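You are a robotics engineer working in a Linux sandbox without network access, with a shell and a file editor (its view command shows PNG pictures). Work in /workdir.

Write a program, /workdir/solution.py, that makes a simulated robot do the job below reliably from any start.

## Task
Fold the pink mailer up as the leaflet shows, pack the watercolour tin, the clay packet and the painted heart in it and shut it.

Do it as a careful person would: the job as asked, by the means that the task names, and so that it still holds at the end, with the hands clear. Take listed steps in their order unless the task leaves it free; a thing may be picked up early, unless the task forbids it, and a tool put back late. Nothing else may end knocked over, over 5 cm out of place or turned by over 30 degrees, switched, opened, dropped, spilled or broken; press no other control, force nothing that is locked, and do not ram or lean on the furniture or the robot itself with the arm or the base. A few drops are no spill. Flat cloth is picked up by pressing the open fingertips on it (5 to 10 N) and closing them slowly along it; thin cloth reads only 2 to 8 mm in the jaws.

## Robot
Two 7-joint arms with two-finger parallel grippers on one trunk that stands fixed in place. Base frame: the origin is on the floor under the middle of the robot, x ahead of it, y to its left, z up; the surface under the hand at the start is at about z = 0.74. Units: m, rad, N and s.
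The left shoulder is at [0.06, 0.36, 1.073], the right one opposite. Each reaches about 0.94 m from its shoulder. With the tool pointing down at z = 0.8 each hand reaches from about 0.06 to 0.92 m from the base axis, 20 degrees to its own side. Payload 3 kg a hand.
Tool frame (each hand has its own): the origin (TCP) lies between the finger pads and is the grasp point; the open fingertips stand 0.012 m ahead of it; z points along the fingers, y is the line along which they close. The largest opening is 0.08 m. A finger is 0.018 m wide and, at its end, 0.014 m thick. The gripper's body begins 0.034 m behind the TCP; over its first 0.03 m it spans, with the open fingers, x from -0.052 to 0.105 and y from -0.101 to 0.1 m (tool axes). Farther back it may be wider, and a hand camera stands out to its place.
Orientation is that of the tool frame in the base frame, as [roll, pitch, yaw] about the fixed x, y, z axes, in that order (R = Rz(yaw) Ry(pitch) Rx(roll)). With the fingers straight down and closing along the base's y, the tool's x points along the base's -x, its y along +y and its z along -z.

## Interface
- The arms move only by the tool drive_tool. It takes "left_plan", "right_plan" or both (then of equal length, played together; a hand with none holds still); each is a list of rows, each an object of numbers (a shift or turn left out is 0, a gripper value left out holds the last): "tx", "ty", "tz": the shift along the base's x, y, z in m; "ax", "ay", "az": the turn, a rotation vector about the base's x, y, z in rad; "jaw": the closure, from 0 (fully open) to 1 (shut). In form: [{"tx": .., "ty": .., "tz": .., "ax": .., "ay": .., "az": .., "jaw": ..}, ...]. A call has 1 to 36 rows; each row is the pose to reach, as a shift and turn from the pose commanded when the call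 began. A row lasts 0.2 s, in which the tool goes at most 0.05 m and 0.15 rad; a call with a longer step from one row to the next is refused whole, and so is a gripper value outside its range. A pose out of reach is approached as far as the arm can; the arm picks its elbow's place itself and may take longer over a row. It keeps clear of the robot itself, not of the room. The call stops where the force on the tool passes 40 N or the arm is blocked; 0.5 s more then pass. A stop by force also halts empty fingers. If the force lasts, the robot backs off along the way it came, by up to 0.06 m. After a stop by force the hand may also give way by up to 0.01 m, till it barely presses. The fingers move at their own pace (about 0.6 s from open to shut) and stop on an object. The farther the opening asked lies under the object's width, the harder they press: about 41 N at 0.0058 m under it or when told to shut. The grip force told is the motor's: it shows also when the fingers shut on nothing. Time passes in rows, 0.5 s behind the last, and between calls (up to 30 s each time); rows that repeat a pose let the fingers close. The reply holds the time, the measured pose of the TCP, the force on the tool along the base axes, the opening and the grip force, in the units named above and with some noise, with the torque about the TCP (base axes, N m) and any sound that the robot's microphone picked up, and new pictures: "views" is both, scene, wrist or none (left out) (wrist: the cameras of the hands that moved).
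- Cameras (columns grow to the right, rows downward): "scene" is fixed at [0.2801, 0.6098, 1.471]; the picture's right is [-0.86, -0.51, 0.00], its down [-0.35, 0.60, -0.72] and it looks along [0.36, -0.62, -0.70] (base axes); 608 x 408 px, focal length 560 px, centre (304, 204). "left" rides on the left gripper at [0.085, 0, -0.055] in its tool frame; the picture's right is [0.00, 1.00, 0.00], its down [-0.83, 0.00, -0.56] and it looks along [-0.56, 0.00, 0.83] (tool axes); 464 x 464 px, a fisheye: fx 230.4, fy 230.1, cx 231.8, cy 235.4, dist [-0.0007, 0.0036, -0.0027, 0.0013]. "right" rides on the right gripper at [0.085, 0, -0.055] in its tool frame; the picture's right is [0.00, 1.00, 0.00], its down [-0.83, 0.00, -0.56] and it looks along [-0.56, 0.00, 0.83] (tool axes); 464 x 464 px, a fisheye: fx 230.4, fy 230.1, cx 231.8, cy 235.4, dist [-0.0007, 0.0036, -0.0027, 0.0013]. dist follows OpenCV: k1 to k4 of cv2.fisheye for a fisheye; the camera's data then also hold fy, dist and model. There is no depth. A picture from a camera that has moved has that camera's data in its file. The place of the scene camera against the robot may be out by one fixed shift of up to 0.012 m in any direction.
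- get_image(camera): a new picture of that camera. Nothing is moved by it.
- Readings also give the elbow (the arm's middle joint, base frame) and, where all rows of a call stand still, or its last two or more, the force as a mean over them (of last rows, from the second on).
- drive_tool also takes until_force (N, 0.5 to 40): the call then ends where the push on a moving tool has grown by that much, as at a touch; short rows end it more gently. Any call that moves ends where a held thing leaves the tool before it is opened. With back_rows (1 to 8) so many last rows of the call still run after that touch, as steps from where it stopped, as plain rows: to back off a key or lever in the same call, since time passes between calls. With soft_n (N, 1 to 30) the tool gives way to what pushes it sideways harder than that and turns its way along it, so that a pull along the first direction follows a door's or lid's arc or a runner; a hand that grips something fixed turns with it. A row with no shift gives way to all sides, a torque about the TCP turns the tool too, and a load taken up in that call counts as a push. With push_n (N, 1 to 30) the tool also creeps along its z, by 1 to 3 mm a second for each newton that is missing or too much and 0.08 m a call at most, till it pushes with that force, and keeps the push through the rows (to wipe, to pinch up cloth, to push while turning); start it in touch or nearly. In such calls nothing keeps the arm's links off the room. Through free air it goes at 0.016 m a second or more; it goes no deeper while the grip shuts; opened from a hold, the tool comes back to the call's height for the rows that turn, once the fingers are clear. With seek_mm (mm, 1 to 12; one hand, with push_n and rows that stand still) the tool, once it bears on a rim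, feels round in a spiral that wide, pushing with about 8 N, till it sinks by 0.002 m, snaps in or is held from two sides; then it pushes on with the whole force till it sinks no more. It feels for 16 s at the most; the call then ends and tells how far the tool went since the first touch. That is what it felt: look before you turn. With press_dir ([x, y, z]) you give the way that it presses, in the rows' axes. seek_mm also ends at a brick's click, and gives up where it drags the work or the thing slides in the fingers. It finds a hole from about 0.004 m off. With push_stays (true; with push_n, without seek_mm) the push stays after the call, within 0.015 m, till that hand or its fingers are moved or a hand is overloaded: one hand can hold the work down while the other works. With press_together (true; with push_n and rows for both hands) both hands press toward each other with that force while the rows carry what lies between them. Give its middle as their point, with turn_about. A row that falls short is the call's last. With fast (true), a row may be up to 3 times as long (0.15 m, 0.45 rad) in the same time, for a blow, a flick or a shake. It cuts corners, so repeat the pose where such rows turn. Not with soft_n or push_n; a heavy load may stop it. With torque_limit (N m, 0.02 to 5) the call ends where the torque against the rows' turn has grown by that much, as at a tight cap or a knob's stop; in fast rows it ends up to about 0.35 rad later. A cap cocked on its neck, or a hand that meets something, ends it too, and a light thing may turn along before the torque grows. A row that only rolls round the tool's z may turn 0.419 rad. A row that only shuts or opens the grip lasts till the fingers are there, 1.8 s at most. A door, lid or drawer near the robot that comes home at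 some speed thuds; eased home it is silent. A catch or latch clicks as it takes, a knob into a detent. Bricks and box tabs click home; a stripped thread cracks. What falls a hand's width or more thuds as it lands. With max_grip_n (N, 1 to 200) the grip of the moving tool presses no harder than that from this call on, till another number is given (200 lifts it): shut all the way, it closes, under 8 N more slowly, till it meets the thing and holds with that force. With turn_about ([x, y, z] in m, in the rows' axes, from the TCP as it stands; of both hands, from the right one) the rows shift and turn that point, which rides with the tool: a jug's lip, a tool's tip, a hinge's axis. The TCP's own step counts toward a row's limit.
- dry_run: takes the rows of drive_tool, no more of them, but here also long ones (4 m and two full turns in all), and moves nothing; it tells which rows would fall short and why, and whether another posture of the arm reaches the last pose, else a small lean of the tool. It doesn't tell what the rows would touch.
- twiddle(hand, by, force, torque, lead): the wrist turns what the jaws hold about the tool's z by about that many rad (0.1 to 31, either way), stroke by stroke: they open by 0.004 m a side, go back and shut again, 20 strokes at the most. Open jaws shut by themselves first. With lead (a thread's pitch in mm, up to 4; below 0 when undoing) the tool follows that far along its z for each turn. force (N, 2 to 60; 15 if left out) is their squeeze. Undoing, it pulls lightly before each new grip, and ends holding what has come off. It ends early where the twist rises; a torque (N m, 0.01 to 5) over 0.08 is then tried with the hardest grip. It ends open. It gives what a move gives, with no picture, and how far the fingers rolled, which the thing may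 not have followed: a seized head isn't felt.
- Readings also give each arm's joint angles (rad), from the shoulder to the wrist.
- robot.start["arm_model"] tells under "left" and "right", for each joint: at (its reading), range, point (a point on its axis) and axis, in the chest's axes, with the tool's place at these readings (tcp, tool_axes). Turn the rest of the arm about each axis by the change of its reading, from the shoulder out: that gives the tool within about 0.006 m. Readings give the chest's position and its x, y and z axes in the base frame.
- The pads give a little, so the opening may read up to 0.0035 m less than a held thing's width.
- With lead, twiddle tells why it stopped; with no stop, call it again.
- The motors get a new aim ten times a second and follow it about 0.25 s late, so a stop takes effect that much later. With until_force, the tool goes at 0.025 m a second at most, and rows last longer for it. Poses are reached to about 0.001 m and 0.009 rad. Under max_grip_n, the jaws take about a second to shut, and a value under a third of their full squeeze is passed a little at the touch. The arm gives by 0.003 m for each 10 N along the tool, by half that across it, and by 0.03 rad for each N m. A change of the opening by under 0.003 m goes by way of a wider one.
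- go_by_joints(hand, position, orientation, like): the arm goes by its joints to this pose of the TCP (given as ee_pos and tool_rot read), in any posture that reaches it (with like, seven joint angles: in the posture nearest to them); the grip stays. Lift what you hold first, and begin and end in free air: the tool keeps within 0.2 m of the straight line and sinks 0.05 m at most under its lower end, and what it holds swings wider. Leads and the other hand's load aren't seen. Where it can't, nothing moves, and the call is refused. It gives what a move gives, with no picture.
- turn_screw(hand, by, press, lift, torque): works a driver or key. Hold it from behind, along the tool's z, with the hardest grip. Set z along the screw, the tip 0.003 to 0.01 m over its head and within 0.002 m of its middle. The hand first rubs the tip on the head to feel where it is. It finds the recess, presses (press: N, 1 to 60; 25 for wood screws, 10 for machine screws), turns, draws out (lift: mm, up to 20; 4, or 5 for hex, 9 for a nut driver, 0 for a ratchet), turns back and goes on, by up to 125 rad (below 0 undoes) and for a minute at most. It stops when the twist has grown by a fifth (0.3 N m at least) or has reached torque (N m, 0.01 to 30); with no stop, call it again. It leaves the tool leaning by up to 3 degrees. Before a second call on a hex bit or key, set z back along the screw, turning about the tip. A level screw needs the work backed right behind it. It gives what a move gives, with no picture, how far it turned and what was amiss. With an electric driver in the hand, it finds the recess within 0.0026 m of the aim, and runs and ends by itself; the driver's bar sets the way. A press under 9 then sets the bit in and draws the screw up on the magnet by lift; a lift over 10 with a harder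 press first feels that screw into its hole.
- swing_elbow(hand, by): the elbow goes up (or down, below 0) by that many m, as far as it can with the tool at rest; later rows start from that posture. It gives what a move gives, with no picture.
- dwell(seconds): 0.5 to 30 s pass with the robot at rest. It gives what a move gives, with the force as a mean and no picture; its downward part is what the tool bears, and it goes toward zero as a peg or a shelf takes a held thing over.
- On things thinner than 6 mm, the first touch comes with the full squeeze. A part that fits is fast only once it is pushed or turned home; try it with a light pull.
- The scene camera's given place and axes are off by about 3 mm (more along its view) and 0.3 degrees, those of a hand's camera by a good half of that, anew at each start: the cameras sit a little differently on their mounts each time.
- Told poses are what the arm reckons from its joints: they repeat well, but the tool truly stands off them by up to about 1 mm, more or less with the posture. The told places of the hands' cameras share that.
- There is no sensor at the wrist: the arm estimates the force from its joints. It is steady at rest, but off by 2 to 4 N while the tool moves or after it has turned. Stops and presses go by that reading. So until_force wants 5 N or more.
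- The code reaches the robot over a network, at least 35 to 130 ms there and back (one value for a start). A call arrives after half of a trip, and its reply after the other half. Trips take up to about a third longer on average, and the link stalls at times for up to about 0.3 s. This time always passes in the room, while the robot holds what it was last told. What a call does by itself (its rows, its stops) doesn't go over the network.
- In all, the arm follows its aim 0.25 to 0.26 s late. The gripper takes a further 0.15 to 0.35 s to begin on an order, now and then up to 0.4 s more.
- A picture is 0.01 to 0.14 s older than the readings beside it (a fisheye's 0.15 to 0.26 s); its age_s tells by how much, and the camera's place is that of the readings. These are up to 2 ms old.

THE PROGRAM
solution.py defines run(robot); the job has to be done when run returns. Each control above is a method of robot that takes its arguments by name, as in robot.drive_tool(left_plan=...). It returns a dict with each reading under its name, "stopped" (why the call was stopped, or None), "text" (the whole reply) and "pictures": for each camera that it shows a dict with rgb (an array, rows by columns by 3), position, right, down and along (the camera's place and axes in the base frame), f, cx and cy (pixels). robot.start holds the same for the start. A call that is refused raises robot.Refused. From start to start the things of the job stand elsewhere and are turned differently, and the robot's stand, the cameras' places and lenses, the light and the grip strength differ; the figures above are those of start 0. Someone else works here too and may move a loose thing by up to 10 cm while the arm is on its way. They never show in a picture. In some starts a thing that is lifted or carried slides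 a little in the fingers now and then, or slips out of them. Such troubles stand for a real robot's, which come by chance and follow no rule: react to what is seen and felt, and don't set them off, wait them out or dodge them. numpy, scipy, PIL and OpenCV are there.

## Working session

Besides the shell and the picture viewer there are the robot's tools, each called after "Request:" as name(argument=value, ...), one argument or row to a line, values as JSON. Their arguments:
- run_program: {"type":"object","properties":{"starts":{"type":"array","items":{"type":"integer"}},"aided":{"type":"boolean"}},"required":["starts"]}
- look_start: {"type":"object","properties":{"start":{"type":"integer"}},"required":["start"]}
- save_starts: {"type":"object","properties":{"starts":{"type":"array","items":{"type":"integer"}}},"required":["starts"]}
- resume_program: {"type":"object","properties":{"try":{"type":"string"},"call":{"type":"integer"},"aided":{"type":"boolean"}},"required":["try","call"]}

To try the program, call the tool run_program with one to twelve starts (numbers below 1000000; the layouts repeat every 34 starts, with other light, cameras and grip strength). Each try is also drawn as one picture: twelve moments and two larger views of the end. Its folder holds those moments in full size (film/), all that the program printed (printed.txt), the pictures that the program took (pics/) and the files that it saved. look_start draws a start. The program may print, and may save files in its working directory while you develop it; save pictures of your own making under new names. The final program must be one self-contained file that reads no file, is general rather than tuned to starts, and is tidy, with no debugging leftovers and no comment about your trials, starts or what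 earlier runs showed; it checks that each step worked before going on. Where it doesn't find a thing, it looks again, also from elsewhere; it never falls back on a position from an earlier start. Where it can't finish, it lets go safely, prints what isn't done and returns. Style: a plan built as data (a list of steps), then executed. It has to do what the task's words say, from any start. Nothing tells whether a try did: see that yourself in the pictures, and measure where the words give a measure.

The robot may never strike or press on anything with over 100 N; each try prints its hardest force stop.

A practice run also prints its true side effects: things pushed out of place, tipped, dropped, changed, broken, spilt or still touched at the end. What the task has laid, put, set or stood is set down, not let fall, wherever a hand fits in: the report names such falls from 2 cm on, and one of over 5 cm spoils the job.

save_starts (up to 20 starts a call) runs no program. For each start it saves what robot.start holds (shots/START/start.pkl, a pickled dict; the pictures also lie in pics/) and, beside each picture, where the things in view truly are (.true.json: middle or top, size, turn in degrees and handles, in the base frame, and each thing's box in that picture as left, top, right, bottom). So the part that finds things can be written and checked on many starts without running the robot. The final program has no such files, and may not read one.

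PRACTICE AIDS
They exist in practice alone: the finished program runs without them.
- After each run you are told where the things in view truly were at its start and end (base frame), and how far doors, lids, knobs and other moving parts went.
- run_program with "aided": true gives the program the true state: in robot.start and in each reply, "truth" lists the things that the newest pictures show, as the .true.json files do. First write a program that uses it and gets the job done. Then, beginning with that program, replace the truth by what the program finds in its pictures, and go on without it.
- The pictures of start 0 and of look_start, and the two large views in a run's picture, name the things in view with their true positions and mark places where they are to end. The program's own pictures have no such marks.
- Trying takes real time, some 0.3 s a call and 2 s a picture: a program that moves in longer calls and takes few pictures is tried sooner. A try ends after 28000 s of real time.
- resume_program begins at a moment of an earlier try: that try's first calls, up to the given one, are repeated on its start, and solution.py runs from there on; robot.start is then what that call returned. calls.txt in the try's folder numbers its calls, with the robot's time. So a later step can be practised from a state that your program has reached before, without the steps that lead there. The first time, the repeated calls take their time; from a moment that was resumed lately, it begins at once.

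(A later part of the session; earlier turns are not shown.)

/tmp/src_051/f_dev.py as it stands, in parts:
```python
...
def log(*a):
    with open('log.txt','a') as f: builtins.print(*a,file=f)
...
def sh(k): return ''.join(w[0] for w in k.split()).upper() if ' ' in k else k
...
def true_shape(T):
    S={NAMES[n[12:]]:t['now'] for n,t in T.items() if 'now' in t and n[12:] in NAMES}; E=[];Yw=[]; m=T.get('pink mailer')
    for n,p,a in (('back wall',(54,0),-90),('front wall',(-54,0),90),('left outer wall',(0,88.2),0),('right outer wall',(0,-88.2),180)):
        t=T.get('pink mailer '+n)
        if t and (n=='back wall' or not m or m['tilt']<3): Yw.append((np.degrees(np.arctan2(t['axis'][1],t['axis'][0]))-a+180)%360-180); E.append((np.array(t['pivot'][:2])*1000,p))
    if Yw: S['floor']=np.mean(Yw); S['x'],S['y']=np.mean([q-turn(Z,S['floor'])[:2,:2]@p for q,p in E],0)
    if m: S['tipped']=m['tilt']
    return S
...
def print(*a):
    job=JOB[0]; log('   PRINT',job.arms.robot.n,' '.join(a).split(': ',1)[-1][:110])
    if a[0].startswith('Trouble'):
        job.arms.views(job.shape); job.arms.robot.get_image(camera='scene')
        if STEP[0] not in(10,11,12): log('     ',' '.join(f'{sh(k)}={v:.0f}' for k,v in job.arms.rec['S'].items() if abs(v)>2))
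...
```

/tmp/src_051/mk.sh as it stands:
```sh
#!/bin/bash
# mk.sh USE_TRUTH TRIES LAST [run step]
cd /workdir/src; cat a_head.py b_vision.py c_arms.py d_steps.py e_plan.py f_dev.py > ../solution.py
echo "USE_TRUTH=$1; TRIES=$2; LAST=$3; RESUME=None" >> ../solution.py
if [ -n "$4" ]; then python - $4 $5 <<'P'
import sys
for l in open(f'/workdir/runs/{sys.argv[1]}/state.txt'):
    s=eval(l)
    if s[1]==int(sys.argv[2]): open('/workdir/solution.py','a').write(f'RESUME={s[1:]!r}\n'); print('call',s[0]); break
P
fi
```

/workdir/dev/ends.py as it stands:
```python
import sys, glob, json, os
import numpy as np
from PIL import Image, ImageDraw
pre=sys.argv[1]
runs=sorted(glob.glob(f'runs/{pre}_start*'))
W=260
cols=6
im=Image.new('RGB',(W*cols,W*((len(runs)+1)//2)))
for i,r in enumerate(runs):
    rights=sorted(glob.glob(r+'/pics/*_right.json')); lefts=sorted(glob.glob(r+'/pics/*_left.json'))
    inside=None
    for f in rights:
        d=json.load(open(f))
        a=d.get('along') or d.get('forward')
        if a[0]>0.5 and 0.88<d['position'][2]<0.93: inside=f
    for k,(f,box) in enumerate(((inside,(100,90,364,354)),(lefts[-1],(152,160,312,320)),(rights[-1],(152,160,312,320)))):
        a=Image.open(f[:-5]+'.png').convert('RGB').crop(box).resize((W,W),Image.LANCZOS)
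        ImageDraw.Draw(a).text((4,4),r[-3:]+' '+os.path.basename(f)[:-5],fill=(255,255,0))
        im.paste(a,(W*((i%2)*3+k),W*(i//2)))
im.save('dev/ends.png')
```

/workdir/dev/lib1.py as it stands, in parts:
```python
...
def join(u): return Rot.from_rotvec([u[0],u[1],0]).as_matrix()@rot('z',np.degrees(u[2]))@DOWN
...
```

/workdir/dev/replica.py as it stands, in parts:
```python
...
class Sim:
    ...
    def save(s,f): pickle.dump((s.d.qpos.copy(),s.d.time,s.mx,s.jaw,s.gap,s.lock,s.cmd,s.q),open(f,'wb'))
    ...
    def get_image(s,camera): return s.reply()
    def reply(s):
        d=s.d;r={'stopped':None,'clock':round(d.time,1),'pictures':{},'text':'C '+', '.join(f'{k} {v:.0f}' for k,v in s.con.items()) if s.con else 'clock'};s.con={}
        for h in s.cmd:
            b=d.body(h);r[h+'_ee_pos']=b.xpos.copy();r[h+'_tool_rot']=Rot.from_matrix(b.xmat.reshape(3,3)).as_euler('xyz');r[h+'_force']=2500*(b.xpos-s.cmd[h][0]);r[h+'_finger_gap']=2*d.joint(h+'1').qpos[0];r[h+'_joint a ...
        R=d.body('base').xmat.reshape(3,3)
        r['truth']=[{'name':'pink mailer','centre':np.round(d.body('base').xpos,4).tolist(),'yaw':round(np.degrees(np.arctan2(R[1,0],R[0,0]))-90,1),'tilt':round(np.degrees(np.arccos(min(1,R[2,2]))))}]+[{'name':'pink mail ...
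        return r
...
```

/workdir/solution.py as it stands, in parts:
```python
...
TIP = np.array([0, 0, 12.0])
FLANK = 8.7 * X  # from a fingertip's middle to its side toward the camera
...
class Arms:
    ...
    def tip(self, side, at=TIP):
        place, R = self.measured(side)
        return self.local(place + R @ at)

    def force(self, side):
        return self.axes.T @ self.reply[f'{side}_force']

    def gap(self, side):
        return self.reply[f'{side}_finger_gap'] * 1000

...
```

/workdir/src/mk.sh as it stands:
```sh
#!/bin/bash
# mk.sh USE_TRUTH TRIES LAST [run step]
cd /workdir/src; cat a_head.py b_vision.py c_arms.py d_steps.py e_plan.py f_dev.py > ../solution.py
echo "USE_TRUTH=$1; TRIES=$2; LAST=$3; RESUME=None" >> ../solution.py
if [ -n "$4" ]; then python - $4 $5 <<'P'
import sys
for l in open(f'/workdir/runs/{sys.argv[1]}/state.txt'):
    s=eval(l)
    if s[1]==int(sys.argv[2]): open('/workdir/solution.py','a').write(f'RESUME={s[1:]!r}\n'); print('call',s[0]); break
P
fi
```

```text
truly, at the start (base frame, m): pink mailer middle [0.613, 0.125, 0.741], turned -90.0 degrees; watercolour tin middle [0.692, -0.228, 0.754], turned -80.0 degrees; pink mailer inside top [0.617, 0.125, 0.743], turned -90.0 degrees; clay packet middle [0.608, -0.237, 0.754], turned -89.0 degrees; painted heart middle [0.522, -0.247, 0.754], turned -74.0 degrees; pink mailer left outer wall middle [0.613, 0.245, 0.741], turned to -0.0 degrees (shut 90.0, open 0.0); pink mailer left back ear middle [0.697, 0.234, 0.741], turned to 0.0 degrees (shut 90.0, open 0.0); pink mailer left wall top middle [0.613, 0.28, 0.741], turned to 0.0 degrees (shut 90.0, open 0.0); pink mailer back wall middle [0.699, 0.125, 0.741], turned to -0.0 degrees (shut 90.0, open 0.0); pink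 mailer left front ear middle [0.529, 0.234, 0.741], turned to -0.0 degrees (shut 90.0, open 0.0); pink mailer front wall middle [0.528, 0.125, 0.741], turned to 0.0 degrees (shut 90.0, open 0.0); pink mailer left inner wall middle [0.613, 0.314, 0.741], turned to 0.0 degrees (shut 90.0, open 0.0); pink mailer left lid wing middle [0.783, 0.225, 0.741], turned to 0.0 degrees (shut 90.0, open 0.0); pink mailer lid middle [0.782, 0.125, 0.741], turned to -0.0 degrees (shut 90.0, open 0.0); pink mailer right outer wall middle [0.613, 0.005, 0.741], turned to -0.0 degrees (shut 90.0, open 0.0); pink mailer right back ear middle [0.697, 0.016, 0.741], turned to 0.0 degrees (shut 90.0, open 0.0)
truly, at the end (base frame, m): pink mailer left wall top middle [0.506, 0.228, 0.805], turned to 89.2 degrees (shut 90.0, open 0.0); pink mailer right wall top middle [0.507, 0.057, 0.805], turned to 89.7 degrees (shut 90.0, open 0.0); pink mailer left outer wall middle [0.506, 0.231, 0.773], turned to 89.6 degrees (shut 90.0, open 0.0); pink mailer right outer wall middle [0.507, 0.054, 0.773], turned to 89.6 degrees (shut 90.0, open 0.0); pink mailer left inner wall middle [0.506, 0.224, 0.774], turned to 90.1 degrees (shut 90.0, open 0.0); pink mailer lid middle [0.506, 0.142, 0.802], turned to 91.3 degrees (shut 90.0, open 0.0); gift board middle [0.608, -0.237, 0.743], turned -84.0 degrees; pink mailer tuck flap middle [0.455, 0.142, 0.772], turned to 88.2 degrees (shut 90.0, open 0.0); pink mailer front wall middle [0.45, 0.142, 0.773], turned to 86.6 degrees (shut 90.0, open 0.0); yellow napkin middle [0.858, 0.531, 0.764], its own corners [[0.891, 0.517, 0.744], [0.93, 0.454, 0.751], [0.776, 0.581, 0.741], [0.87, 0.596, 0.74]], 21% lying open
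truly, parts that move: pink mailer left outer wall turns from 90 (shut) to 0 (open) degrees: -0 at the start, -0.1 to 90.4 on the way, 89.6 at the end; pink mailer left back ear turns from 90 (shut) to 0 (open) degrees: 0 at the start, -1.4 to 133.3 on the way, 89.5 at the end; pink mailer left wall top turns from 90 (shut) to 0 (open) degrees: 0 at the start, -0.6 to 99.1 on the way, 89.2 at the end; pink mailer back wall turns from 90 (shut) to 0 (open) degrees: -0 at the start, -0 to 91.2 on the way, 91.2 at the end; pink mailer left front ear turns from 90 (shut) to 0 (open) degrees: -0 at the start, -6.7 to 136.4 on the way, 89.4 at the end; pink mailer front wall turns from 90 (shut) to 0 (open) degrees: 0 at the start, 0 to 139.7 on the way, 86.6 at the end; pink mailer left inner wall turns from 90 (shut) to 0 (open) degrees: 0 at the start, 0 to 106.6 on the way, 90.1 at the end; pink mailer left lid wing turns from 90 (shut) to 0 (open) degrees: 0 at the start, -0.7 to 132.4 on the way, 89 at the end
The mailer is folded, packed and shut.

start 195: the program ran to its end; ended at 656 s after 324 calls; force stops 0; side effects: none; picture: runs/073_start195/film.png
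truly, at the start (base frame, m): pink mailer middle [0.628, 0.253, 0.741], turned -94.0 degrees; watercolour tin middle [0.738, -0.14, 0.754], turned -82.0 degrees; pink mailer inside top [0.632, 0.252, 0.743], turned -94.0 degrees; clay packet middle [0.653, -0.147, 0.754], turned -91.0 degrees; painted heart middle [0.567, -0.153, 0.754], turned -76.0 degrees; pink mailer left front ear middle [0.552, 0.368, 0.741], turned to -0.0 degrees (shut 90.0, open 0.0); pink mailer left outer wall middle [0.637, 0.372, 0.741], turned to -0.0 degrees (shut 90.0, open 0.0); pink mailer left wall top middle [0.64, 0.407, 0.741], turned to 0.0 degrees (shut 90.0, open 0.0); pink mailer left inner wall middle [0.642, 0.441, 0.741], turned to 0.0 degrees (shut 90.0, open 0.0); pink mailer front wall middle [0.543, 0.259, 0.741], turned to 0.0 degrees (shut 90.0, open 0.0); pink mailer left back ear middle [0.72, 0.355, 0.741], turned to 0.0 degrees (shut 90.0, open 0.0); pink mailer back wall middle [0.713, 0.246, 0.741], turned to -0.0 degrees (shut 90.0, open 0.0); pink mailer left lid wing middle [0.805, 0.34, 0.741], turned to 0.0 degrees (shut 90.0, open 0.0); gift board middle [0.653, -0.147, 0.743], turned -86.0 degrees; pink mailer right front ear middle [0.536, 0.151, 0.741], turned to -0.0 degrees (shut 90.0, open 0.0); pink mailer right outer wall middle [0.619, 0.133, 0.741], turned to -0.0 degrees (shut 90.0, open 0.0)
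truly, at the end (base frame, m): pink mailer right wall top middle [0.547, 0.06, 0.805], turned to 88.9 degrees (shut 90.0, open 0.0); pink mailer left wall top middle [0.547, 0.23, 0.805], turned to 89.8 degrees (shut 90.0, open 0.0); pink mailer right outer wall middle [0.547, 0.056, 0.773], turned to 89.6 degrees (shut 90.0, open 0.0); pink mailer left outer wall middle [0.547, 0.233, 0.773], turned to 89.6 degrees (shut 90.0, open 0.0); pink mailer right inner wall middle [0.547, 0.064, 0.774], turned to 90.4 degrees (shut 90.0, open 0.0); pink mailer left inner wall middle [0.547, 0.226, 0.774], turned to 89.5 degrees (shut 90.0, open 0.0); gift board middle [0.653, -0.147, 0.743], turned -86.0 degrees; pink mailer lid middle [0.547, 0.145, 0.802], turned to 91.3 degrees (shut 90.0, open 0.0); pink mailer front wall middle [0.491, 0.145, 0.773], turned to 86.8 degrees (shut 90.0, open 0.0); flower centre middle [0.543, -0.435, 0.747], turned 0.0 degrees; short stem middle [0.547, -0.508, 0.807], turned -90.0 degrees
truly, parts that move: pink mailer left front ear turns from 90 (shut) to 0 (open) degrees: -0 at the start, -6.5 to 138.9 on the way, 89.4 at the end; pink mailer left outer wall turns from 90 (shut) to 0 (open) degrees: -0 at the start, -0 to 90.4 on the way, 89.6 at the end; pink mailer left wall top turns from 90 (shut) to 0 (open) degrees: 0 at the start, -0.6 to 99.1 on the way, 89.8 at the end; pink mailer left inner wall turns from 90 (shut) to 0 (open) degrees: 0 at the start, 0 to 107.9 on the way, 89.5 at the end; pink mailer front wall turns from 90 (shut) to 0 (open) degrees: 0 at the start, 0 to 139.3 on the way, 86.8 at the end; pink mailer left back ear turns from 90 (shut) to 0 (open) degrees: 0 at the start, -1.4 to 131.6 on the way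, 89.5 at the end; pink mailer back wall turns from 90 (shut) to 0 (open) degrees: -0 at the start, -0 to 91.2 on the way, 91.2 at the end; pink mailer left lid wing turns from 90 (shut) to 0 (open) degrees: 0 at the start, -0.1 to 130.7 on the way, 89 at the end
The mailer is folded, packed and shut.

start 196: the program ran to its end; ended at 677 s after 340 calls; force stops 0; side effects: none; picture: runs/073_start196/film.png
truly, at the start (base frame, m): pink mailer middle [0.58, 0.197, 0.741], turned -90.0 degrees; watercolour tin middle [0.683, -0.132, 0.754], turned -84.0 degrees; pink mailer inside top [0.584, 0.197, 0.743], turned -90.0 degrees; clay packet middle [0.598, -0.134, 0.754], turned -93.0 degrees; painted heart middle [0.512, -0.137, 0.754], turned -78.0 degrees; pink mailer back wall middle [0.666, 0.197, 0.741], turned to -0.0 degrees (shut 90.0, open 0.0); pink mailer front wall middle [0.495, 0.197, 0.741], turned to 0.0 degrees (shut 90.0, open 0.0); pink mailer left outer wall middle [0.581, 0.317, 0.741], turned to -0.0 degrees (shut 90.0, open 0.0); pink mailer left back ear middle [0.665, 0.306, 0.741], turned to 0.0 degrees (shut 90.0, open 0.0); pink mailer left front ear middle [0.496, 0.306, 0.741], turned to -0.0 degrees (shut 90.0, open 0.0); pink mailer left wall top middle [0.581, 0.352, 0.741], turned to 0.0 degrees (shut 90.0, open 0.0); pink mailer right outer wall middle [0.58, 0.077, 0.741], turned to -0.0 degrees (shut 90.0, open 0.0); pink mailer right back ear middle [0.664, 0.088, 0.741], turned to 0.0 degrees (shut 90.0, open 0.0); pink mailer right front ear middle [0.496, 0.089, 0.741], turned to -0.0 degrees (shut 90.0, open 0.0); pink mailer left inner wall middle [0.581, 0.386, 0.741], turned to 0.0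 degrees (shut 90.0, open 0.0); pink mailer lid middle [0.75, 0.197, 0.741], turned to -0.0 degrees (shut 90.0, open 0.0)
truly, at the end (base frame, m): pink mailer middle [0.495, 0.183, 0.741], turned -90.0 degrees; pink mailer right wall top middle [0.495, 0.098, 0.805], turned to 88.6 degrees (shut 90.0, open 0.0); pink mailer left wall top middle [0.495, 0.268, 0.805], turned to 89.7 degrees (shut 90.0, open 0.0); pink mailer right outer wall middle [0.495, 0.094, 0.773], turned to 89.6 degrees (shut 90.0, open 0.0); pink mailer left outer wall middle [0.495, 0.271, 0.773], turned to 89.6 degrees (shut 90.0, open 0.0); pink mailer right inner wall middle [0.495, 0.101, 0.774], turned to 90.8 degrees (shut 90.0, open 0.0); pink mailer left front ear middle [0.463, 0.268, 0.773], turned to 89.4 degrees (shut 90.0, open 0.0); pink mailer left inner wall middle [0.495, 0.264, 0.774], turned to 89.6 degrees (shut 90.0, open 0.0); gift board middle [0.598, -0.134, 0.743], turned -88.0 degrees; pink mailer lid middle [0.495, 0.183, 0.802], turned to 91.3 degrees (shut 90.0, open 0.0); pink mailer tuck flap middle [0.443, 0.183, 0.772], turned to 88.2 degrees (shut 90.0, open 0.0); pink mailer front wall middle [0.439, 0.183, 0.773], turned to 86.1 degrees (shut 90.0, open 0.0); yellow napkin middle [0.858, 0.581, 0.764], its own corners [[0.891, 0.567, 0.744], [0.93, 0.504, 0.751], [0.776, 0.631, 0.741], [0.87, 0.646, 0.74]], 21% lying open
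truly, parts that move: pink mailer back wall turns from 90 (shut) to 0 (open) degrees: -0 at the start, -0 to 91.2 on the way, 91.2 at the end; pink mailer front wall turns from 90 (shut) to 0 (open) degrees: 0 at the start, 0 to 140 on the way, 86.1 at the end; pink mailer left outer wall turns from 90 (shut) to 0 (open) degrees: -0 at the start, -0 to 90.4 on the way, 89.6 at the end; pink mailer left back ear turns from 90 (shut) to 0 (open) degrees: 0 at the start, -1.4 to 135 on the way, 89.5 at the end; pink mailer left front ear turns from 90 (shut) to 0 (open) degrees: -0 at the start, -7.2 to 137.7 on the way, 89.4 at the end; pink mailer left wall top turns from 90 (shut) to 0 (open) degrees: 0 at the start, -0.6 to 98.9 on the way, 89.7 at the end; pink mailer right outer wall turns from 90 (shut) to 0 (open) degrees: -0 at the start, -0.1 to 90.4 on the way, 89.6 at the end; pink mailer right back ear turns from 90 (shut) to 0 (open) degrees: 0 at the start, -1.5 to 132.9 on the way, 89.5 at the end
Trouble while trying to pack the painted heart: the heart is no longer under the hand
The mailer is folded, packed and shut.

start 197: the program ran to its end; ended at 659 s after 325 calls; force stops 0; side effects: none; picture: runs/073_start197/film.png
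truly, at the start (base frame, m): pink mailer middle [0.563, 0.175, 0.741], turned -90.0 degrees; watercolour tin middle [0.637, -0.148, 0.754], turned -78.0 degrees; pink mailer inside top [0.567, 0.175, 0.743], turned -90.0 degrees; clay packet middle [0.553, -0.161, 0.754], turned -87.0 degrees; painted heart middle [0.468, -0.173, 0.754], turned -72.0 degrees; pink mailer front wall middle [0.478, 0.175, 0.741], turned to 0.0 degrees (shut 90.0, open 0.0); gift board middle [0.553, -0.161, 0.743], turned -82.0 degrees; pink mailer right front ear middle [0.479, 0.066, 0.741], turned to -0.0 degrees (shut 90.0, open 0.0); pink mailer left front ear middle [0.479, 0.284, 0.741], turned to -0.0 degrees (shut 90.0, open 0.0); pink mailer right outer wall middle [0.563, 0.055, 0.741], turned to -0.0 degrees (shut 90.0, open 0.0); pink mailer left outer wall middle [0.563, 0.295, 0.741], turned to -0.0 degrees (shut 90.0, open 0.0); pink mailer back wall middle [0.649, 0.175, 0.741], turned to -0.0 degrees (shut 90.0, open 0.0); pink mailer right wall top middle [0.563, 0.02, 0.741], turned to 0.0 degrees (shut 90.0, open 0.0); pink mailer left wall top middle [0.563, 0.33, 0.741], turned to 0.0 degrees (shut 90.0, open 0.0); pink mailer right back ear middle [0.647, 0.066, 0.741], turned to 0.0 degrees (shut 90.0, open 0.0); pink mailer left back ear middle [0.647, 0.284, 0.741], turned to 0.0 degrees (shut 90.0, open 0.0)
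truly, at the end (base frame, m): pink mailer right wall top middle [0.486, 0.11, 0.805], turned to 89.0 degrees (shut 90.0, open 0.0); pink mailer left wall top middle [0.489, 0.281, 0.805], turned to 89.5 degrees (shut 90.0, open 0.0); pink mailer right outer wall middle [0.486, 0.107, 0.773], turned to 89.6 degrees (shut 90.0, open 0.0); pink mailer left outer wall middle [0.489, 0.284, 0.773], turned to 89.6 degrees (shut 90.0, open 0.0); pink mailer right inner wall middle [0.486, 0.114, 0.774], turned to 90.4 degrees (shut 90.0, open 0.0); pink mailer left lid wing middle [0.49, 0.273, 0.779], turned to 89.0 degrees (shut 90.0, open 0.0); pink mailer left inner wall middle [0.489, 0.277, 0.774], turned to 89.9 degrees (shut 90.0, open 0.0); gift board middle [0.553, -0.161, 0.743], turned -82.0 degrees; pink mailer lid middle [0.488, 0.195, 0.802], turned to 91.3 degrees (shut 90.0, open 0.0); pink mailer tuck flap middle [0.436, 0.196, 0.772], turned to 88.2 degrees (shut 90.0, open 0.0); pink mailer front wall middle [0.431, 0.196, 0.773], turned to 86.5 degrees (shut 90.0, open 0.0); yellow napkin middle [0.808, 0.581, 0.764], its own corners [[0.841, 0.567, 0.744], [0.88, 0.504, 0.751], [0.726, 0.631, 0.741], [0.82, 0.646, 0.74]], 21% lying open
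truly, parts that move: pink mailer front wall turns from 90 (shut) to 0 (open) degrees: 0 at the start, 0 to 139.6 on the way, 86.5 at the end; pink mailer right front ear turns from 90 (shut) to 0 (open) degrees: -0 at the start, -6.7 to 137.8 on the way, 89.4 at the end; pink mailer left front ear turns from 90 (shut) to 0 (open) degrees: -0 at the start, -6.7 to 135.9 on the way, 89.4 at the end; pink mailer right outer wall turns from 90 (shut) to 0 (open) degrees: -0 at the start, -0.2 to 90.4 on the way, 89.6 at the end; pink mailer left outer wall turns from 90 (shut) to 0 (open) degrees: -0 at the start, -0.1 to 90.4 on the way, 89.6 at the end; pink mailer back wall turns from 90 (shut) to 0 (open) degrees: -0 at the start, -0 to 91.2 on the way, 91.2 at the end; pink mailer right wall top turns from 90 (shut) to 0 (open) degrees: 0 at the start, -0.6 to 94.7 on the way, 89 at the end; pink mailer left wall top turns from 90 (shut) to 0 (open) degrees: 0 at the start, -0.6 to 99 on the way, 89.5 at the end
The mailer is folded, packed and shut.

start 198: the program ran to its end; ended at 678 s after 338 calls; force stops 0; side effects: none; picture: runs/073_start198/film.png
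truly, at the start (base frame, m): pink mailer middle [0.587, 0.201, 0.741], turned -88.0 degrees; watercolour tin middle [0.698, -0.135, 0.754], turned -84.0 degrees; pink mailer inside top [0.591, 0.202, 0.743], turned -88.0 degrees; clay packet middle [0.613, -0.139, 0.754], turned -93.0 degrees; painted heart middle [0.528, -0.142, 0.754], turned -78.0 degrees; pink mailer back wall middle [0.673, 0.205, 0.741], turned to -0.0 degrees (shut 90.0, open 0.0); pink mailer left back ear middle [0.667, 0.313, 0.741], turned to 0.0 degrees (shut 90.0, open 0.0); pink mailer left outer wall middle [0.583, 0.321, 0.741], turned to -0.0 degrees (shut 90.0, open 0.0); pink mailer left wall top middle [0.581, 0.356, 0.741], turned to 0.0 degrees (shut 90.0, open 0.0); pink mailer front wall middle [0.502, 0.198, 0.741], turned to 0.0 degrees (shut 90.0, open 0.0); pink mailer left front ear middle [0.499, 0.307, 0.741], turned to -0.0 degrees (shut 90.0, open 0.0); pink mailer lid middle [0.757, 0.208, 0.741], turned to -0.0 degrees (shut 90.0, open 0.0); pink mailer left lid wing middle [0.753, 0.308, 0.741], turned to 0.0 degrees (shut 90.0, open 0.0); pink mailer left inner wall middle [0.58, 0.39, 0.741], turned to 0.0 degrees (shut 90.0, open 0.0); pink mailer right back ear middle [0.676, 0.096, 0.741], turned to 0.0 degrees (shut 90.0, open 0.0); pink mailer right outer wall middle [0.592, 0.082, 0.741], turned to -0.0 degrees (shut 90.0, open 0.0)
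truly, at the end (base frame, m): pink mailer left wall top middle [0.52, 0.267, 0.805], turned to 89.9 degrees (shut 90.0, open 0.0); pink mailer right wall top middle [0.513, 0.096, 0.805], turned to 89.5 degrees (shut 90.0, open 0.0); pink mailer left outer wall middle [0.52, 0.27, 0.773], turned to 89.6 degrees (shut 90.0, open 0.0); pink mailer right outer wall middle [0.513, 0.093, 0.773], turned to 89.6 degrees (shut 90.0, open 0.0); pink mailer right inner wall middle [0.513, 0.1, 0.774], turned to 89.8 degrees (shut 90.0, open 0.0); gift board middle [0.613, -0.139, 0.743], turned -88.0 degrees; pink mailer lid middle [0.517, 0.181, 0.802], turned to 91.3 degrees (shut 90.0, open 0.0); pink mailer tuck flap middle [0.465, 0.184, 0.772], turned to 88.2 degrees (shut 90.0, open 0.0); pink mailer front wall middle [0.461, 0.184, 0.773], turned to 86.5 degrees (shut 90.0, open 0.0); yellow napkin middle [0.858, 0.581, 0.764], its own corners [[0.891, 0.567, 0.744], [0.93, 0.504, 0.751], [0.776, 0.631, 0.741], [0.87, 0.646, 0.74]], 21% lying open
truly, parts that move: pink mailer back wall turns from 90 (shut) to 0 (open) degrees: -0 at the start, -0 to 91.2 on the way, 91.2 at the end; pink mailer left back ear turns from 90 (shut) to 0 (open) degrees: 0 at the start, -1.4 to 136.6 on the way, 89.5 at the end; pink mailer left outer wall turns from 90 (shut) to 0 (open) degrees: -0 at the start, -0.1 to 90.4 on the way, 89.6 at the end; pink mailer left wall top turns from 90 (shut) to 0 (open) degrees: 0 at the start, -0.6 to 99.3 on the way, 89.9 at the end; pink mailer front wall turns from 90 (shut) to 0 (open) degrees: 0 at the start, 0 to 140 on the way, 86.5 at the end; pink mailer left front ear turns from 90 (shut) to 0 (open) degrees: -0 at the start, -7.2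 to 138.4 on the way, 89.4 at the end; pink mailer lid turns from 90 (shut) to 0 (open) degrees: -0 at the start, -3.5 to 91.3 on the way, 91.3 at the end; pink mailer left lid wing turns from 90 (shut) to 0 (open) degrees: 0 at the start, 0 to 131.4 on the way, 89 at the end
The mailer is folded, packed and shut.

start 199: the program ran to its end; ended at 656 s after 324 calls; force stops 0; side effects: none; picture: runs/073_start199/film.png
truly, at the start (base frame, m): pink mailer middle [0.584, 0.213, 0.741], turned -86.0 degrees; watercolour tin middle [0.686, -0.187, 0.754], turned -90.0 degrees; pink mailer inside top [0.588, 0.213, 0.743], turned -86.0 degrees; clay packet middle [0.601, -0.182, 0.754], turned -99.0 degrees; painted heart middle [0.516, -0.177, 0.754], turned -84.0 degrees; pink mailer left outer wall middle [0.576, 0.332, 0.741], turned to -0.0 degrees (shut 90.0, open 0.0); pink mailer left wall top middle [0.573, 0.367, 0.741], turned to 0.0 degrees (shut 90.0, open 0.0); pink mailer left front ear middle [0.493, 0.315, 0.741], turned to -0.0 degrees (shut 90.0, open 0.0); pink mailer left inner wall middle [0.571, 0.401, 0.741], turned to 0.0 degrees (shut 90.0, open 0.0); pink mailer left back ear middle [0.66, 0.327, 0.741], turned to 0.0 degrees (shut 90.0, open 0.0); gift board middle [0.601, -0.182, 0.743], turned -94.0 degrees; pink mailer front wall middle [0.499, 0.207, 0.741], turned to 0.0 degrees (shut 90.0, open 0.0); pink mailer back wall middle [0.669, 0.219, 0.741], turned to -0.0 degrees (shut 90.0, open 0.0); pink mailer left lid wing middle [0.746, 0.324, 0.741], turned to 0.0 degrees (shut 90.0, open 0.0); pink mailer lid middle [0.753, 0.225, 0.741], turned to -0.0 degrees (shut 90.0, open 0.0); pink mailer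 right front ear middle [0.508, 0.098, 0.741], turned to -0.0 degrees (shut 90.0, open 0.0)
truly, at the end (base frame, m): pink mailer right wall top middle [0.511, 0.096, 0.805], turned to 88.8 degrees (shut 90.0, open 0.0); pink mailer left wall top middle [0.5, 0.267, 0.805], turned to 90.2 degrees (shut 90.0, open 0.0); pink mailer right outer wall middle [0.511, 0.093, 0.773], turned to 89.6 degrees (shut 90.0, open 0.0); pink mailer left outer wall middle [0.5, 0.27, 0.773], turned to 89.6 degrees (shut 90.0, open 0.0); pink mailer right inner wall middle [0.511, 0.1, 0.774], turned to 90.5 degrees (shut 90.0, open 0.0); pink mailer left inner wall middle [0.5, 0.263, 0.774], turned to 89.1 degrees (shut 90.0, open 0.0); gift board middle [0.601, -0.182, 0.743], turned -94.0 degrees; pink mailer lid middle [0.506, 0.182, 0.802], turned to 91.3 degrees (shut 90.0, open 0.0); pink mailer front wall middle [0.45, 0.178, 0.773], turned to 87.0 degrees (shut 90.0, open 0.0)
truly, parts that move: pink mailer left outer wall turns from 90 (shut) to 0 (open) degrees: -0 at the start, -0 to 90.4 on the way, 89.6 at the end; pink mailer left wall top turns from 90 (shut) to 0 (open) degrees: 0 at the start, -0.6 to 98.9 on the way, 90.2 at the end; pink mailer left front ear turns from 90 (shut) to 0 (open) degrees: -0 at the start, -7.1 to 135.4 on the way, 89.4 at the end; pink mailer left inner wall turns from 90 (shut) to 0 (open) degrees: 0 at the start, 0 to 106.7 on the way, 89.1 at the end; pink mailer left back ear turns from 90 (shut) to 0 (open) degrees: 0 at the start, -1.4 to 134.1 on the way, 89.5 at the end; pink mailer front wall turns from 90 (shut) to 0 (open) degrees: 0 at the start, 0 to 139.9 on the way, 87 at the end; pink mailer back wall turns from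 90 (shut) to 0 (open) degrees: -0 at the start, -0 to 91.2 on the way, 91.2 at the end; pink mailer left lid wing turns from 90 (shut) to 0 (open) degrees: 0 at the start, 0 to 130.4 on the way, 89 at the end
The mailer is folded, packed and shut.
```

```bash
cd /workdir && python dev/ends.py 073; sed -n 150,200p runs/073_start190/calls.txt | cut -c1-170
```

```text
150 308.6 s drive_tool
151 310.4 s drive_tool
152 315.2 s drive_tool
153 319.8 s drive_tool
154 321.4 s drive_tool
155 324.0 s drive_tool
156 327.3 s drive_tool
157 330.5 s drive_tool
158 331.8 s go_by_joints
159 332.9 s dwell
160 332.9 s get_image
161 333.1 s get_image
162 336.7 s drive_tool
163 340.0 s drive_tool
164 341.9 s drive_tool
165 345.1 s drive_tool
166 346.2 s drive_tool
167 347.6 s drive_tool
168 350.5 s drive_tool
169 355.1 s drive_tool
170 358.3 s drive_tool
171 360.7 s drive_tool
172 362.2 s drive_tool
173 364.7 s drive_tool
174 365.9 s drive_tool
175 367.6 s drive_tool
176 369.4 s drive_tool
177 371.0 s dwell
178 374.9 s drive_tool
179 378.8 s drive_tool
180 381.9 s drive_tool
181 384.1 s go_by_joints
182 385.1 s dwell
183 385.2 s get_image
184 385.3 s get_image
185 388.9 s drive_tool
186 392.1 s drive_tool
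187 394.4 s drive_tool
188 397.6 s drive_tool
189 398.8 s drive_tool
190 400.2 s drive_tool
191 403.0 s drive_tool
192 407.6 s drive_tool
193 410.7 s drive_tool
194 413.2 s drive_tool
195 414.1 s drive_tool
196 417.3 s drive_tool
197 418.5 s drive_tool
198 420.4 s drive_tool
199 422.6 s drive_tool
200 424.4 s drive_tool
```

View /workdir/dev/ends.png

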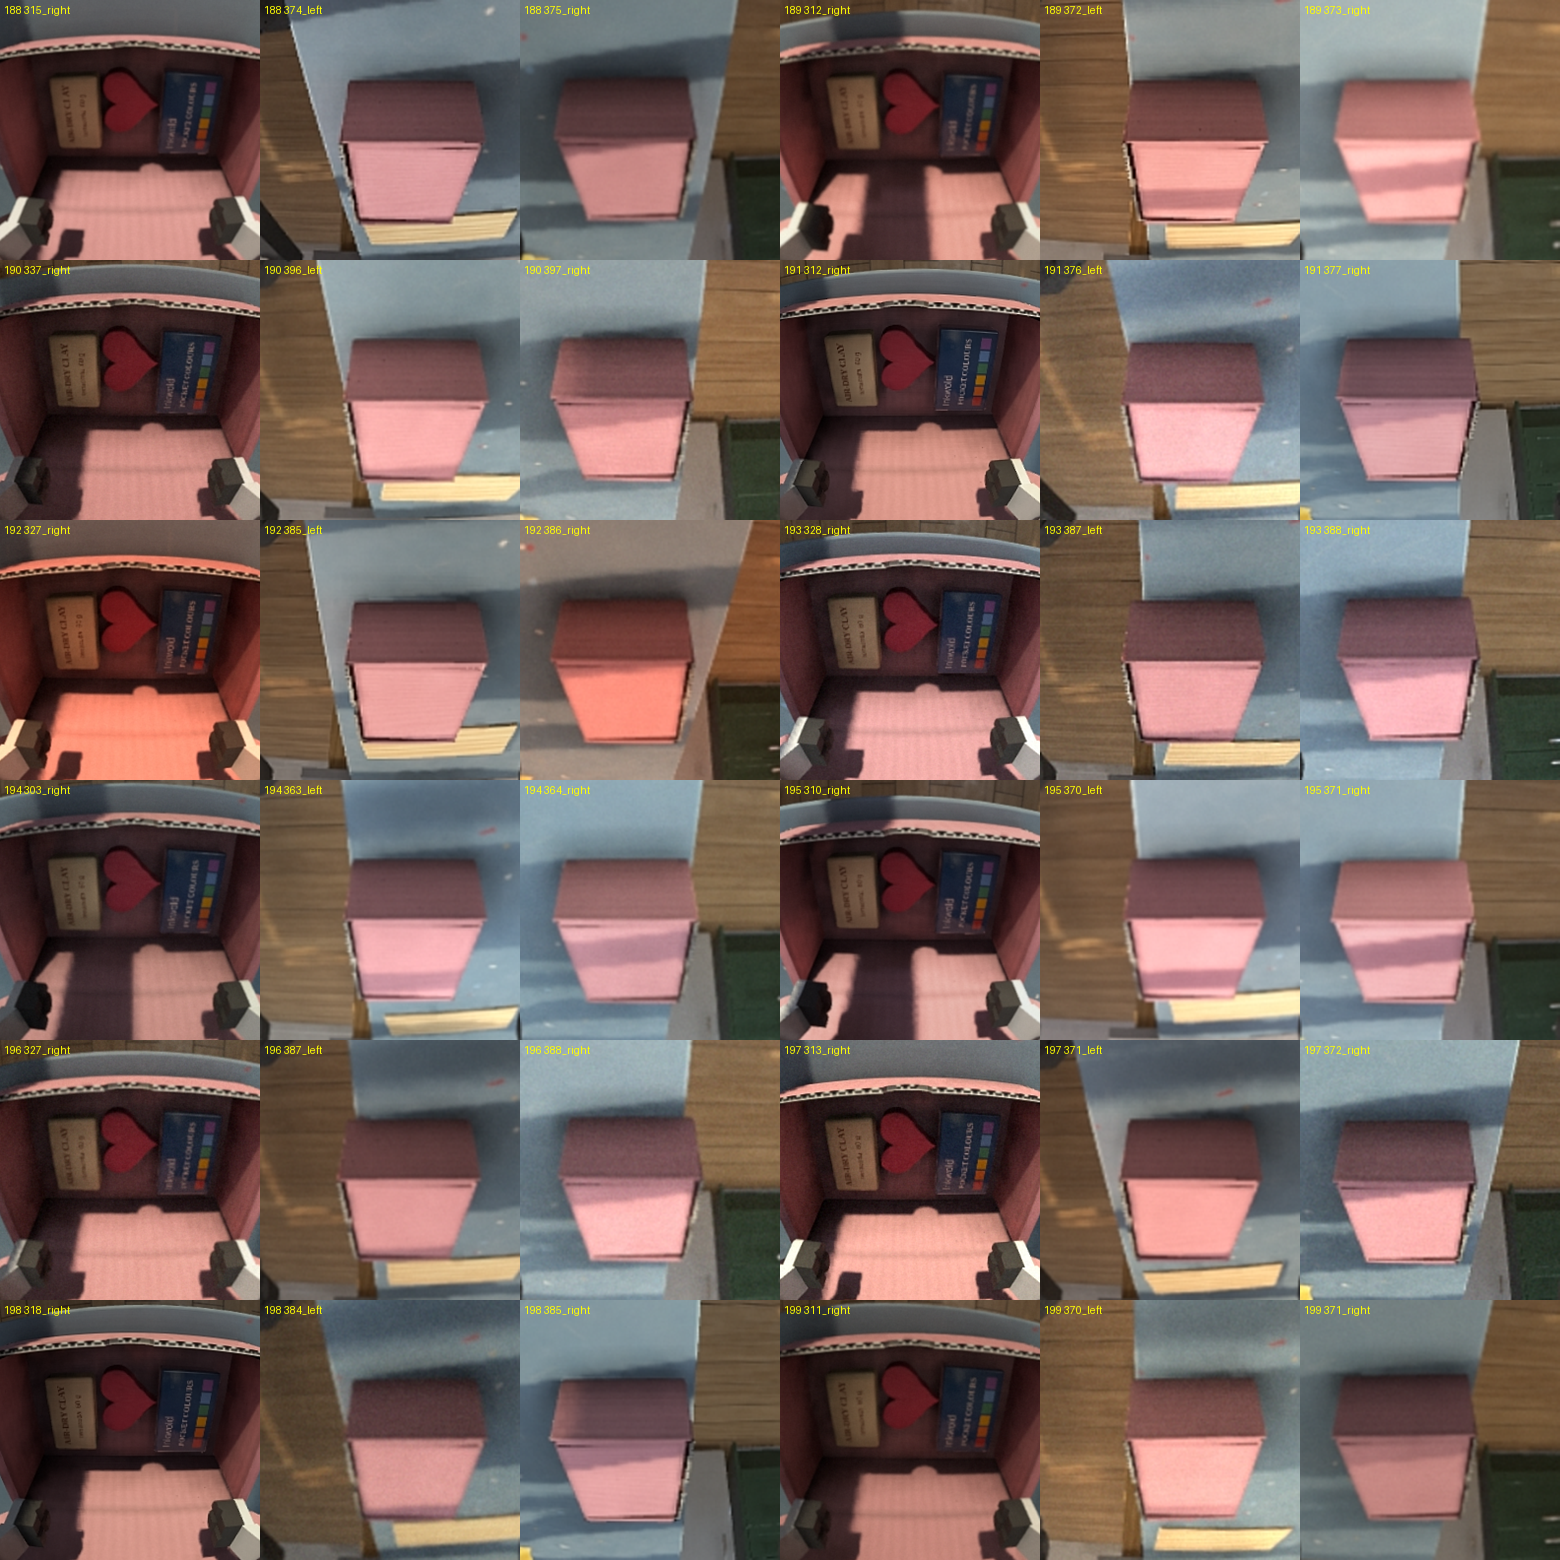

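```bash
cd /workdir && python - <<'E'
from PIL import Image, ImageDraw
import glob,os
f=sorted(glob.glob('runs/073_start192/pics/*right.png'))
g=sorted(glob.glob('runs/073_start190/pics/*.png'))
print([os.path.basename(x)[:5] for x in g])
sel=[f[i] for i in (0,2,5,9,14,17,19,22)]+[x for x in g if 195<int(os.path.basename(x)[:3])<232][:4]
M=Image.new('RGB',(4*380,3*380))
for i,x in enumerate(sel):
    im=Image.open(x).resize((380,380)); ImageDraw.Draw(im).text((2,2),x[9:],fill='yellow'); M.paste(im,(i%4*380,i//4*380))
M.save('dev/m.png')
E
ls dev | tr '\n' ' '; ls shots | wc -l
```

```text
['000_l', '000_r', '000_s', '004_l', '005_r', '011_l', '012_r', '016_l', '017_r', '020_l', '022_r', '026_l', '027_r', '037_l', '038_r', '066_l', '067_r', '084_l', '085_r', '102_l', '103_r', '125_l', '132_l', '133_r', '154_r', '159_l', '160_r', '195_l', '196_r', '221_l', '222_r', '251_l', '252_r', '260_l', '261_r', '264_r', '267_r', '275_r', '282_r', '287_l', '288_r', '291_r', '295_r', '302_r', '310_r', '316_l', '317_r', '320_r', '323_r', '330_r', '337_r', '342_l', '343_r', '352_l', '353_r', '363_l', '364_r', '374_l', '375_r', '384_l', '385_r', '396_l', '397_r']
L.sh S.py cam.py chroma.py clr.py ears.py ef.py ends.png ends.py exp.py final_v1.py final_v2.py final_v3.py g1.py g2.py g3.py g4.py g5.py g6.py g7.py gy.py gy2.py kin2.py l.sh last.sh lib0.py lib1.py m.png m152.png m163.png m175.png mont.py o1.py o2.py off.py pre_lock.py pre_lock2.py pre_put.py q1.py q2.py qq.py replica.py rr.py s1.pkl sd.py st1.py st2.py st3.py st4.py st5.py st6.py t.out t.py t2.py tv.py 34
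```

View /workdir/dev/m.png

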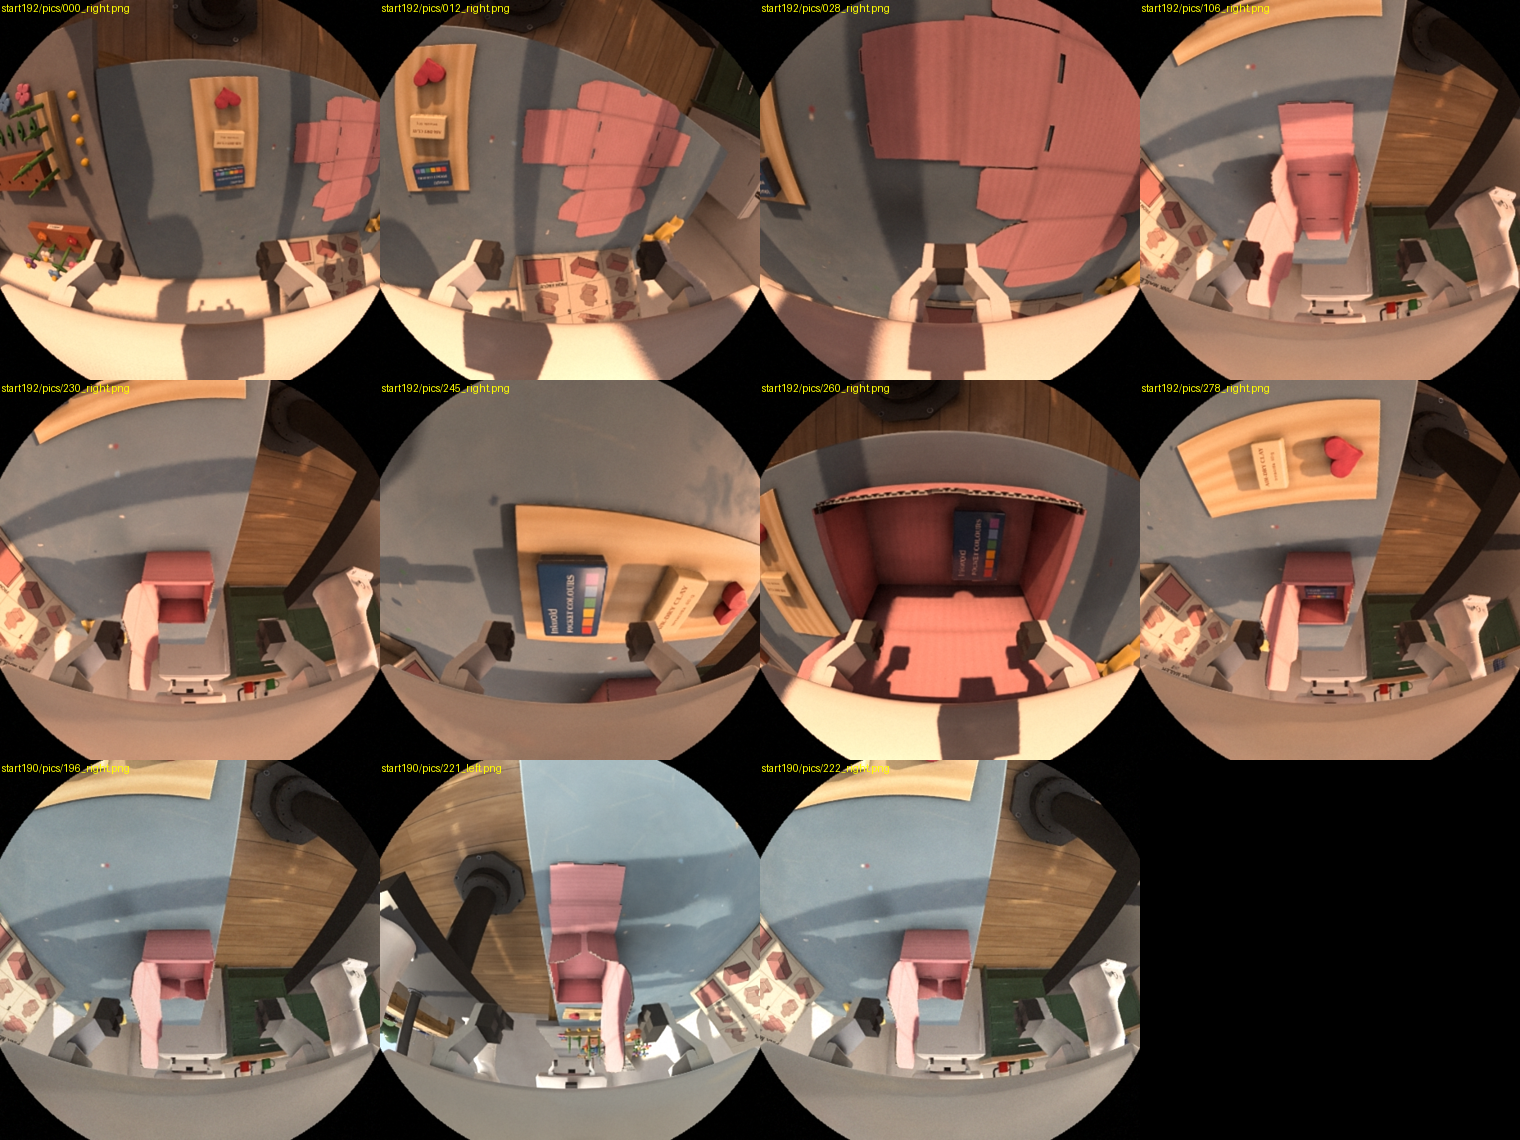

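```bash
cd /workdir && src/mk.sh 0 1 8 && cat >> solution.py <<'E'

def PRE(job):
    arms=job.arms
    T={}
    for c in ('left','right','scene'): T.update({t['name']:t for t in arms.robot.get_image(camera=c)['truth']})
    S=true_shape(T); builtins.print(' '.join(f'{sh(k)}={v:.1f}' for k,v in sorted(S.items())))
    builtins.print(arms.tip('left',TIP+FLANK),arms.tip('right'),arms.gap('right'),arms.force('right'),arms.force('left'),arms.reply['right_grasp_force'])
    raise SystemExit
E
cat > dev/cast.py <<'E'
import glob,os,numpy as np,cv2
out=[]
for d in sorted(glob.glob('runs/0[5-7]*')):
    for side in('left','right'):
        f=sorted(glob.glob(f'{d}/pics/*{side}.png'))
        if len(f)<20: continue
        v=[]
        for x in f:
            im=cv2.imread(x)[400:445,160:304,::-1].reshape(-1,3).astype(float); ok=(im.max(1)<235)
            t=np.log(np.median(im[ok],0)+4) if ok.sum()>300 else np.full(3,np.nan)
            v.append((t[0]-t[2],t@[1,-1.75,.75]))
        v=np.array(v); out.append((np.nanmedian(v[:,0]),np.nanstd(v[:,0]),np.nanmedian(v[:,1]),np.nanstd(v[:,1]),d[5:],side))
out.sort()
print(len(out))
for o in out[:6]+out[len(out)//2:len(out)//2+2]+out[-8:]: print('%.2f %.2f %.2f %.2f %s %s'%o)
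print(np.percentile([o[2] for o in out],[0,5,50,95,100]).round(2))
E
python dev/cast.py
```

```text
165
-0.04 0.03 -0.05 0.03 067_start180 left
-0.03 0.01 0.01 0.03 066_start169 left
-0.03 0.01 -0.03 0.03 051_start135 left
-0.03 0.02 -0.03 0.03 067_start172 left
-0.01 0.03 -0.02 0.04 066_start161 left
-0.00 0.02 -0.03 0.03 058_start137 left
0.12 0.04 -0.02 0.03 067_start175 right
0.12 0.05 -0.02 0.02 051_start129 right
0.21 0.05 0.01 0.03 058_start139 right
0.21 0.06 0.03 0.03 058_start146 right
0.22 0.07 0.01 0.03 069_start157 right
0.22 0.03 0.05 0.04 061_start148 left
0.22 0.07 0.00 0.03 061_start157 right
0.23 0.04 0.00 0.04 066_start168 left
0.26 0.04 0.01 0.03 072_start186 right
0.47 0.06 0.12 0.03 073_start192 right
[-0.06 -0.04 -0.01  0.02  0.12]
```

Request:
resume_program(
  try="073_start190",
  call=165,
  aided=true,
)

```text
start 190: the program ran to its end; ended at 346 s after 4 calls; force stops 0; side effects: gift box front is still touched; picture: runs/074_start190/film.png
truly, at the start (base frame, m): pink mailer middle [0.613, 0.275, 0.741], turned -90.0 degrees; watercolour tin middle [0.685, -0.123, 0.754], turned -93.0 degrees; pink mailer inside top [0.617, 0.275, 0.743], turned -90.0 degrees; clay packet middle [0.601, -0.113, 0.754], turned -102.0 degrees; painted heart middle [0.516, -0.102, 0.754], turned -87.0 degrees; gift board middle [0.601, -0.113, 0.743], turned -97.0 degrees; pink mailer front wall middle [0.528, 0.275, 0.741], turned to 0.0 degrees (shut 90.0, open 0.0); pink mailer left outer wall middle [0.613, 0.395, 0.741], turned to -0.0 degrees (shut 90.0, open 0.0); pink mailer back wall middle [0.699, 0.275, 0.741], turned to -0.0 degrees (shut 90.0, open 0.0); pink mailer left front ear middle [0.529, 0.384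, 0.741], turned to -0.0 degrees (shut 90.0, open 0.0); pink mailer left back ear middle [0.697, 0.384, 0.741], turned to 0.0 degrees (shut 90.0, open 0.0); pink mailer right outer wall middle [0.613, 0.155, 0.741], turned to -0.0 degrees (shut 90.0, open 0.0); pink mailer left wall top middle [0.613, 0.43, 0.741], turned to 0.0 degrees (shut 90.0, open 0.0); pink mailer right front ear middle [0.529, 0.166, 0.741], turned to -0.0 degrees (shut 90.0, open 0.0); pink mailer right back ear middle [0.697, 0.166, 0.741], turned to 0.0 degrees (shut 90.0, open 0.0); pink mailer right wall top middle [0.613, 0.12, 0.741], turned to 0.0 degrees (shut 90.0, open 0.0)
truly, at the end (base frame, m): pink mailer middle [0.523, 0.264, 0.743], turned -90.0 degrees; watercolour tin middle [0.685, -0.123, 0.754], turned -93.0 degrees; pink mailer inside top [0.527, 0.264, 0.744], turned -90.0 degrees; clay packet middle [0.601, -0.113, 0.754], turned -102.0 degrees; painted heart middle [0.516, -0.102, 0.754], turned -87.0 degrees; pink mailer right front ear middle [0.492, 0.178, 0.773], turned to 89.4 degrees (shut 90.0, open 0.0); pink mailer right wall top middle [0.524, 0.178, 0.805], turned to 90.3 degrees (shut 90.0, open 0.0); pink mailer left inner wall middle [0.522, 0.453, 0.745], turned to 0.2 degrees (shut 90.0, open 0.0); pink mailer right inner wall middle [0.524, 0.182, 0.774], turned to 89.1 degrees (shut 90.0, open 0.0); pink mailer front wall middle [0.467, 0.263, 0.774], turned to 86.6 degrees (shut 90.0, open 0.0); pink mailer right outer wall middle [0.524, 0.175, 0.773], turned to 89.6 degrees (shut 90.0, open 0.0); pink mailer right back ear middle [0.554, 0.178, 0.771], turned to 89.5 degrees (shut 90.0, open 0.0); pink mailer left wall top middle [0.522, 0.419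, 0.745], turned to 0.2 degrees (shut 90.0, open 0.0); pink mailer right lid wing middle [0.576, 0.162, 0.857], turned to 0.0 degrees (shut 90.0, open 0.0); pink mailer back wall middle [0.577, 0.264, 0.774], turned to 90.9 degrees (shut 90.0, open 0.0); pink mailer left outer wall middle [0.522, 0.384, 0.744], turned to 0.0 degrees (shut 90.0, open 0.0)
truly, parts that move: pink mailer front wall turns from 90 (shut) to 0 (open) degrees: 0 at the start, 0 to 140 on the way, 86.6 at the end; pink mailer left outer wall turns from 90 (shut) to 0 (open) degrees: -0 at the start, -0 to 5.9 on the way, 0 at the end; pink mailer back wall turns from 90 (shut) to 0 (open) degrees: -0 at the start, -0 to 91 on the way, 90.9 at the end; pink mailer left front ear turns from 90 (shut) to 0 (open) degrees: -0 at the start, -7.3 to 138.3 on the way, 80.4 at the end; pink mailer left back ear turns from 90 (shut) to 0 (open) degrees: 0 at the start, -1.4 to 136.5 on the way, 79.2 at the end; pink mailer right outer wall turns from 90 (shut) to 0 (open) degrees: -0 at the start, -0.1 to 90.4 on the way, 89.6 at the end; pink mailer left wall top turns from 90 (shut) to 0 (open) degrees: 0 at the start, -0.6 to 0.6 on the way, 0.2 at the end; pink mailer right front ear turns from 90 (shut) to 0 (open) degrees: -0 at the start, -7.3 to 137.6 on the way, 89.4 at the end
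back=90.9 floor=0.6 front=86.6 LI=0.2 LO=0.0 LT=0.2 RBE=89.5 RFE=89.4 RI=89.1 RO=89.6 RT=90.3 RW=0.0 tipped=1.0 x=523.2 y=263.5
[511.4 501.1  22.1] [466.4 207.5  53.1] 2.7 [-1.2  2.   1. ] [ 2.6 -0.4  1.5] 26.0
```

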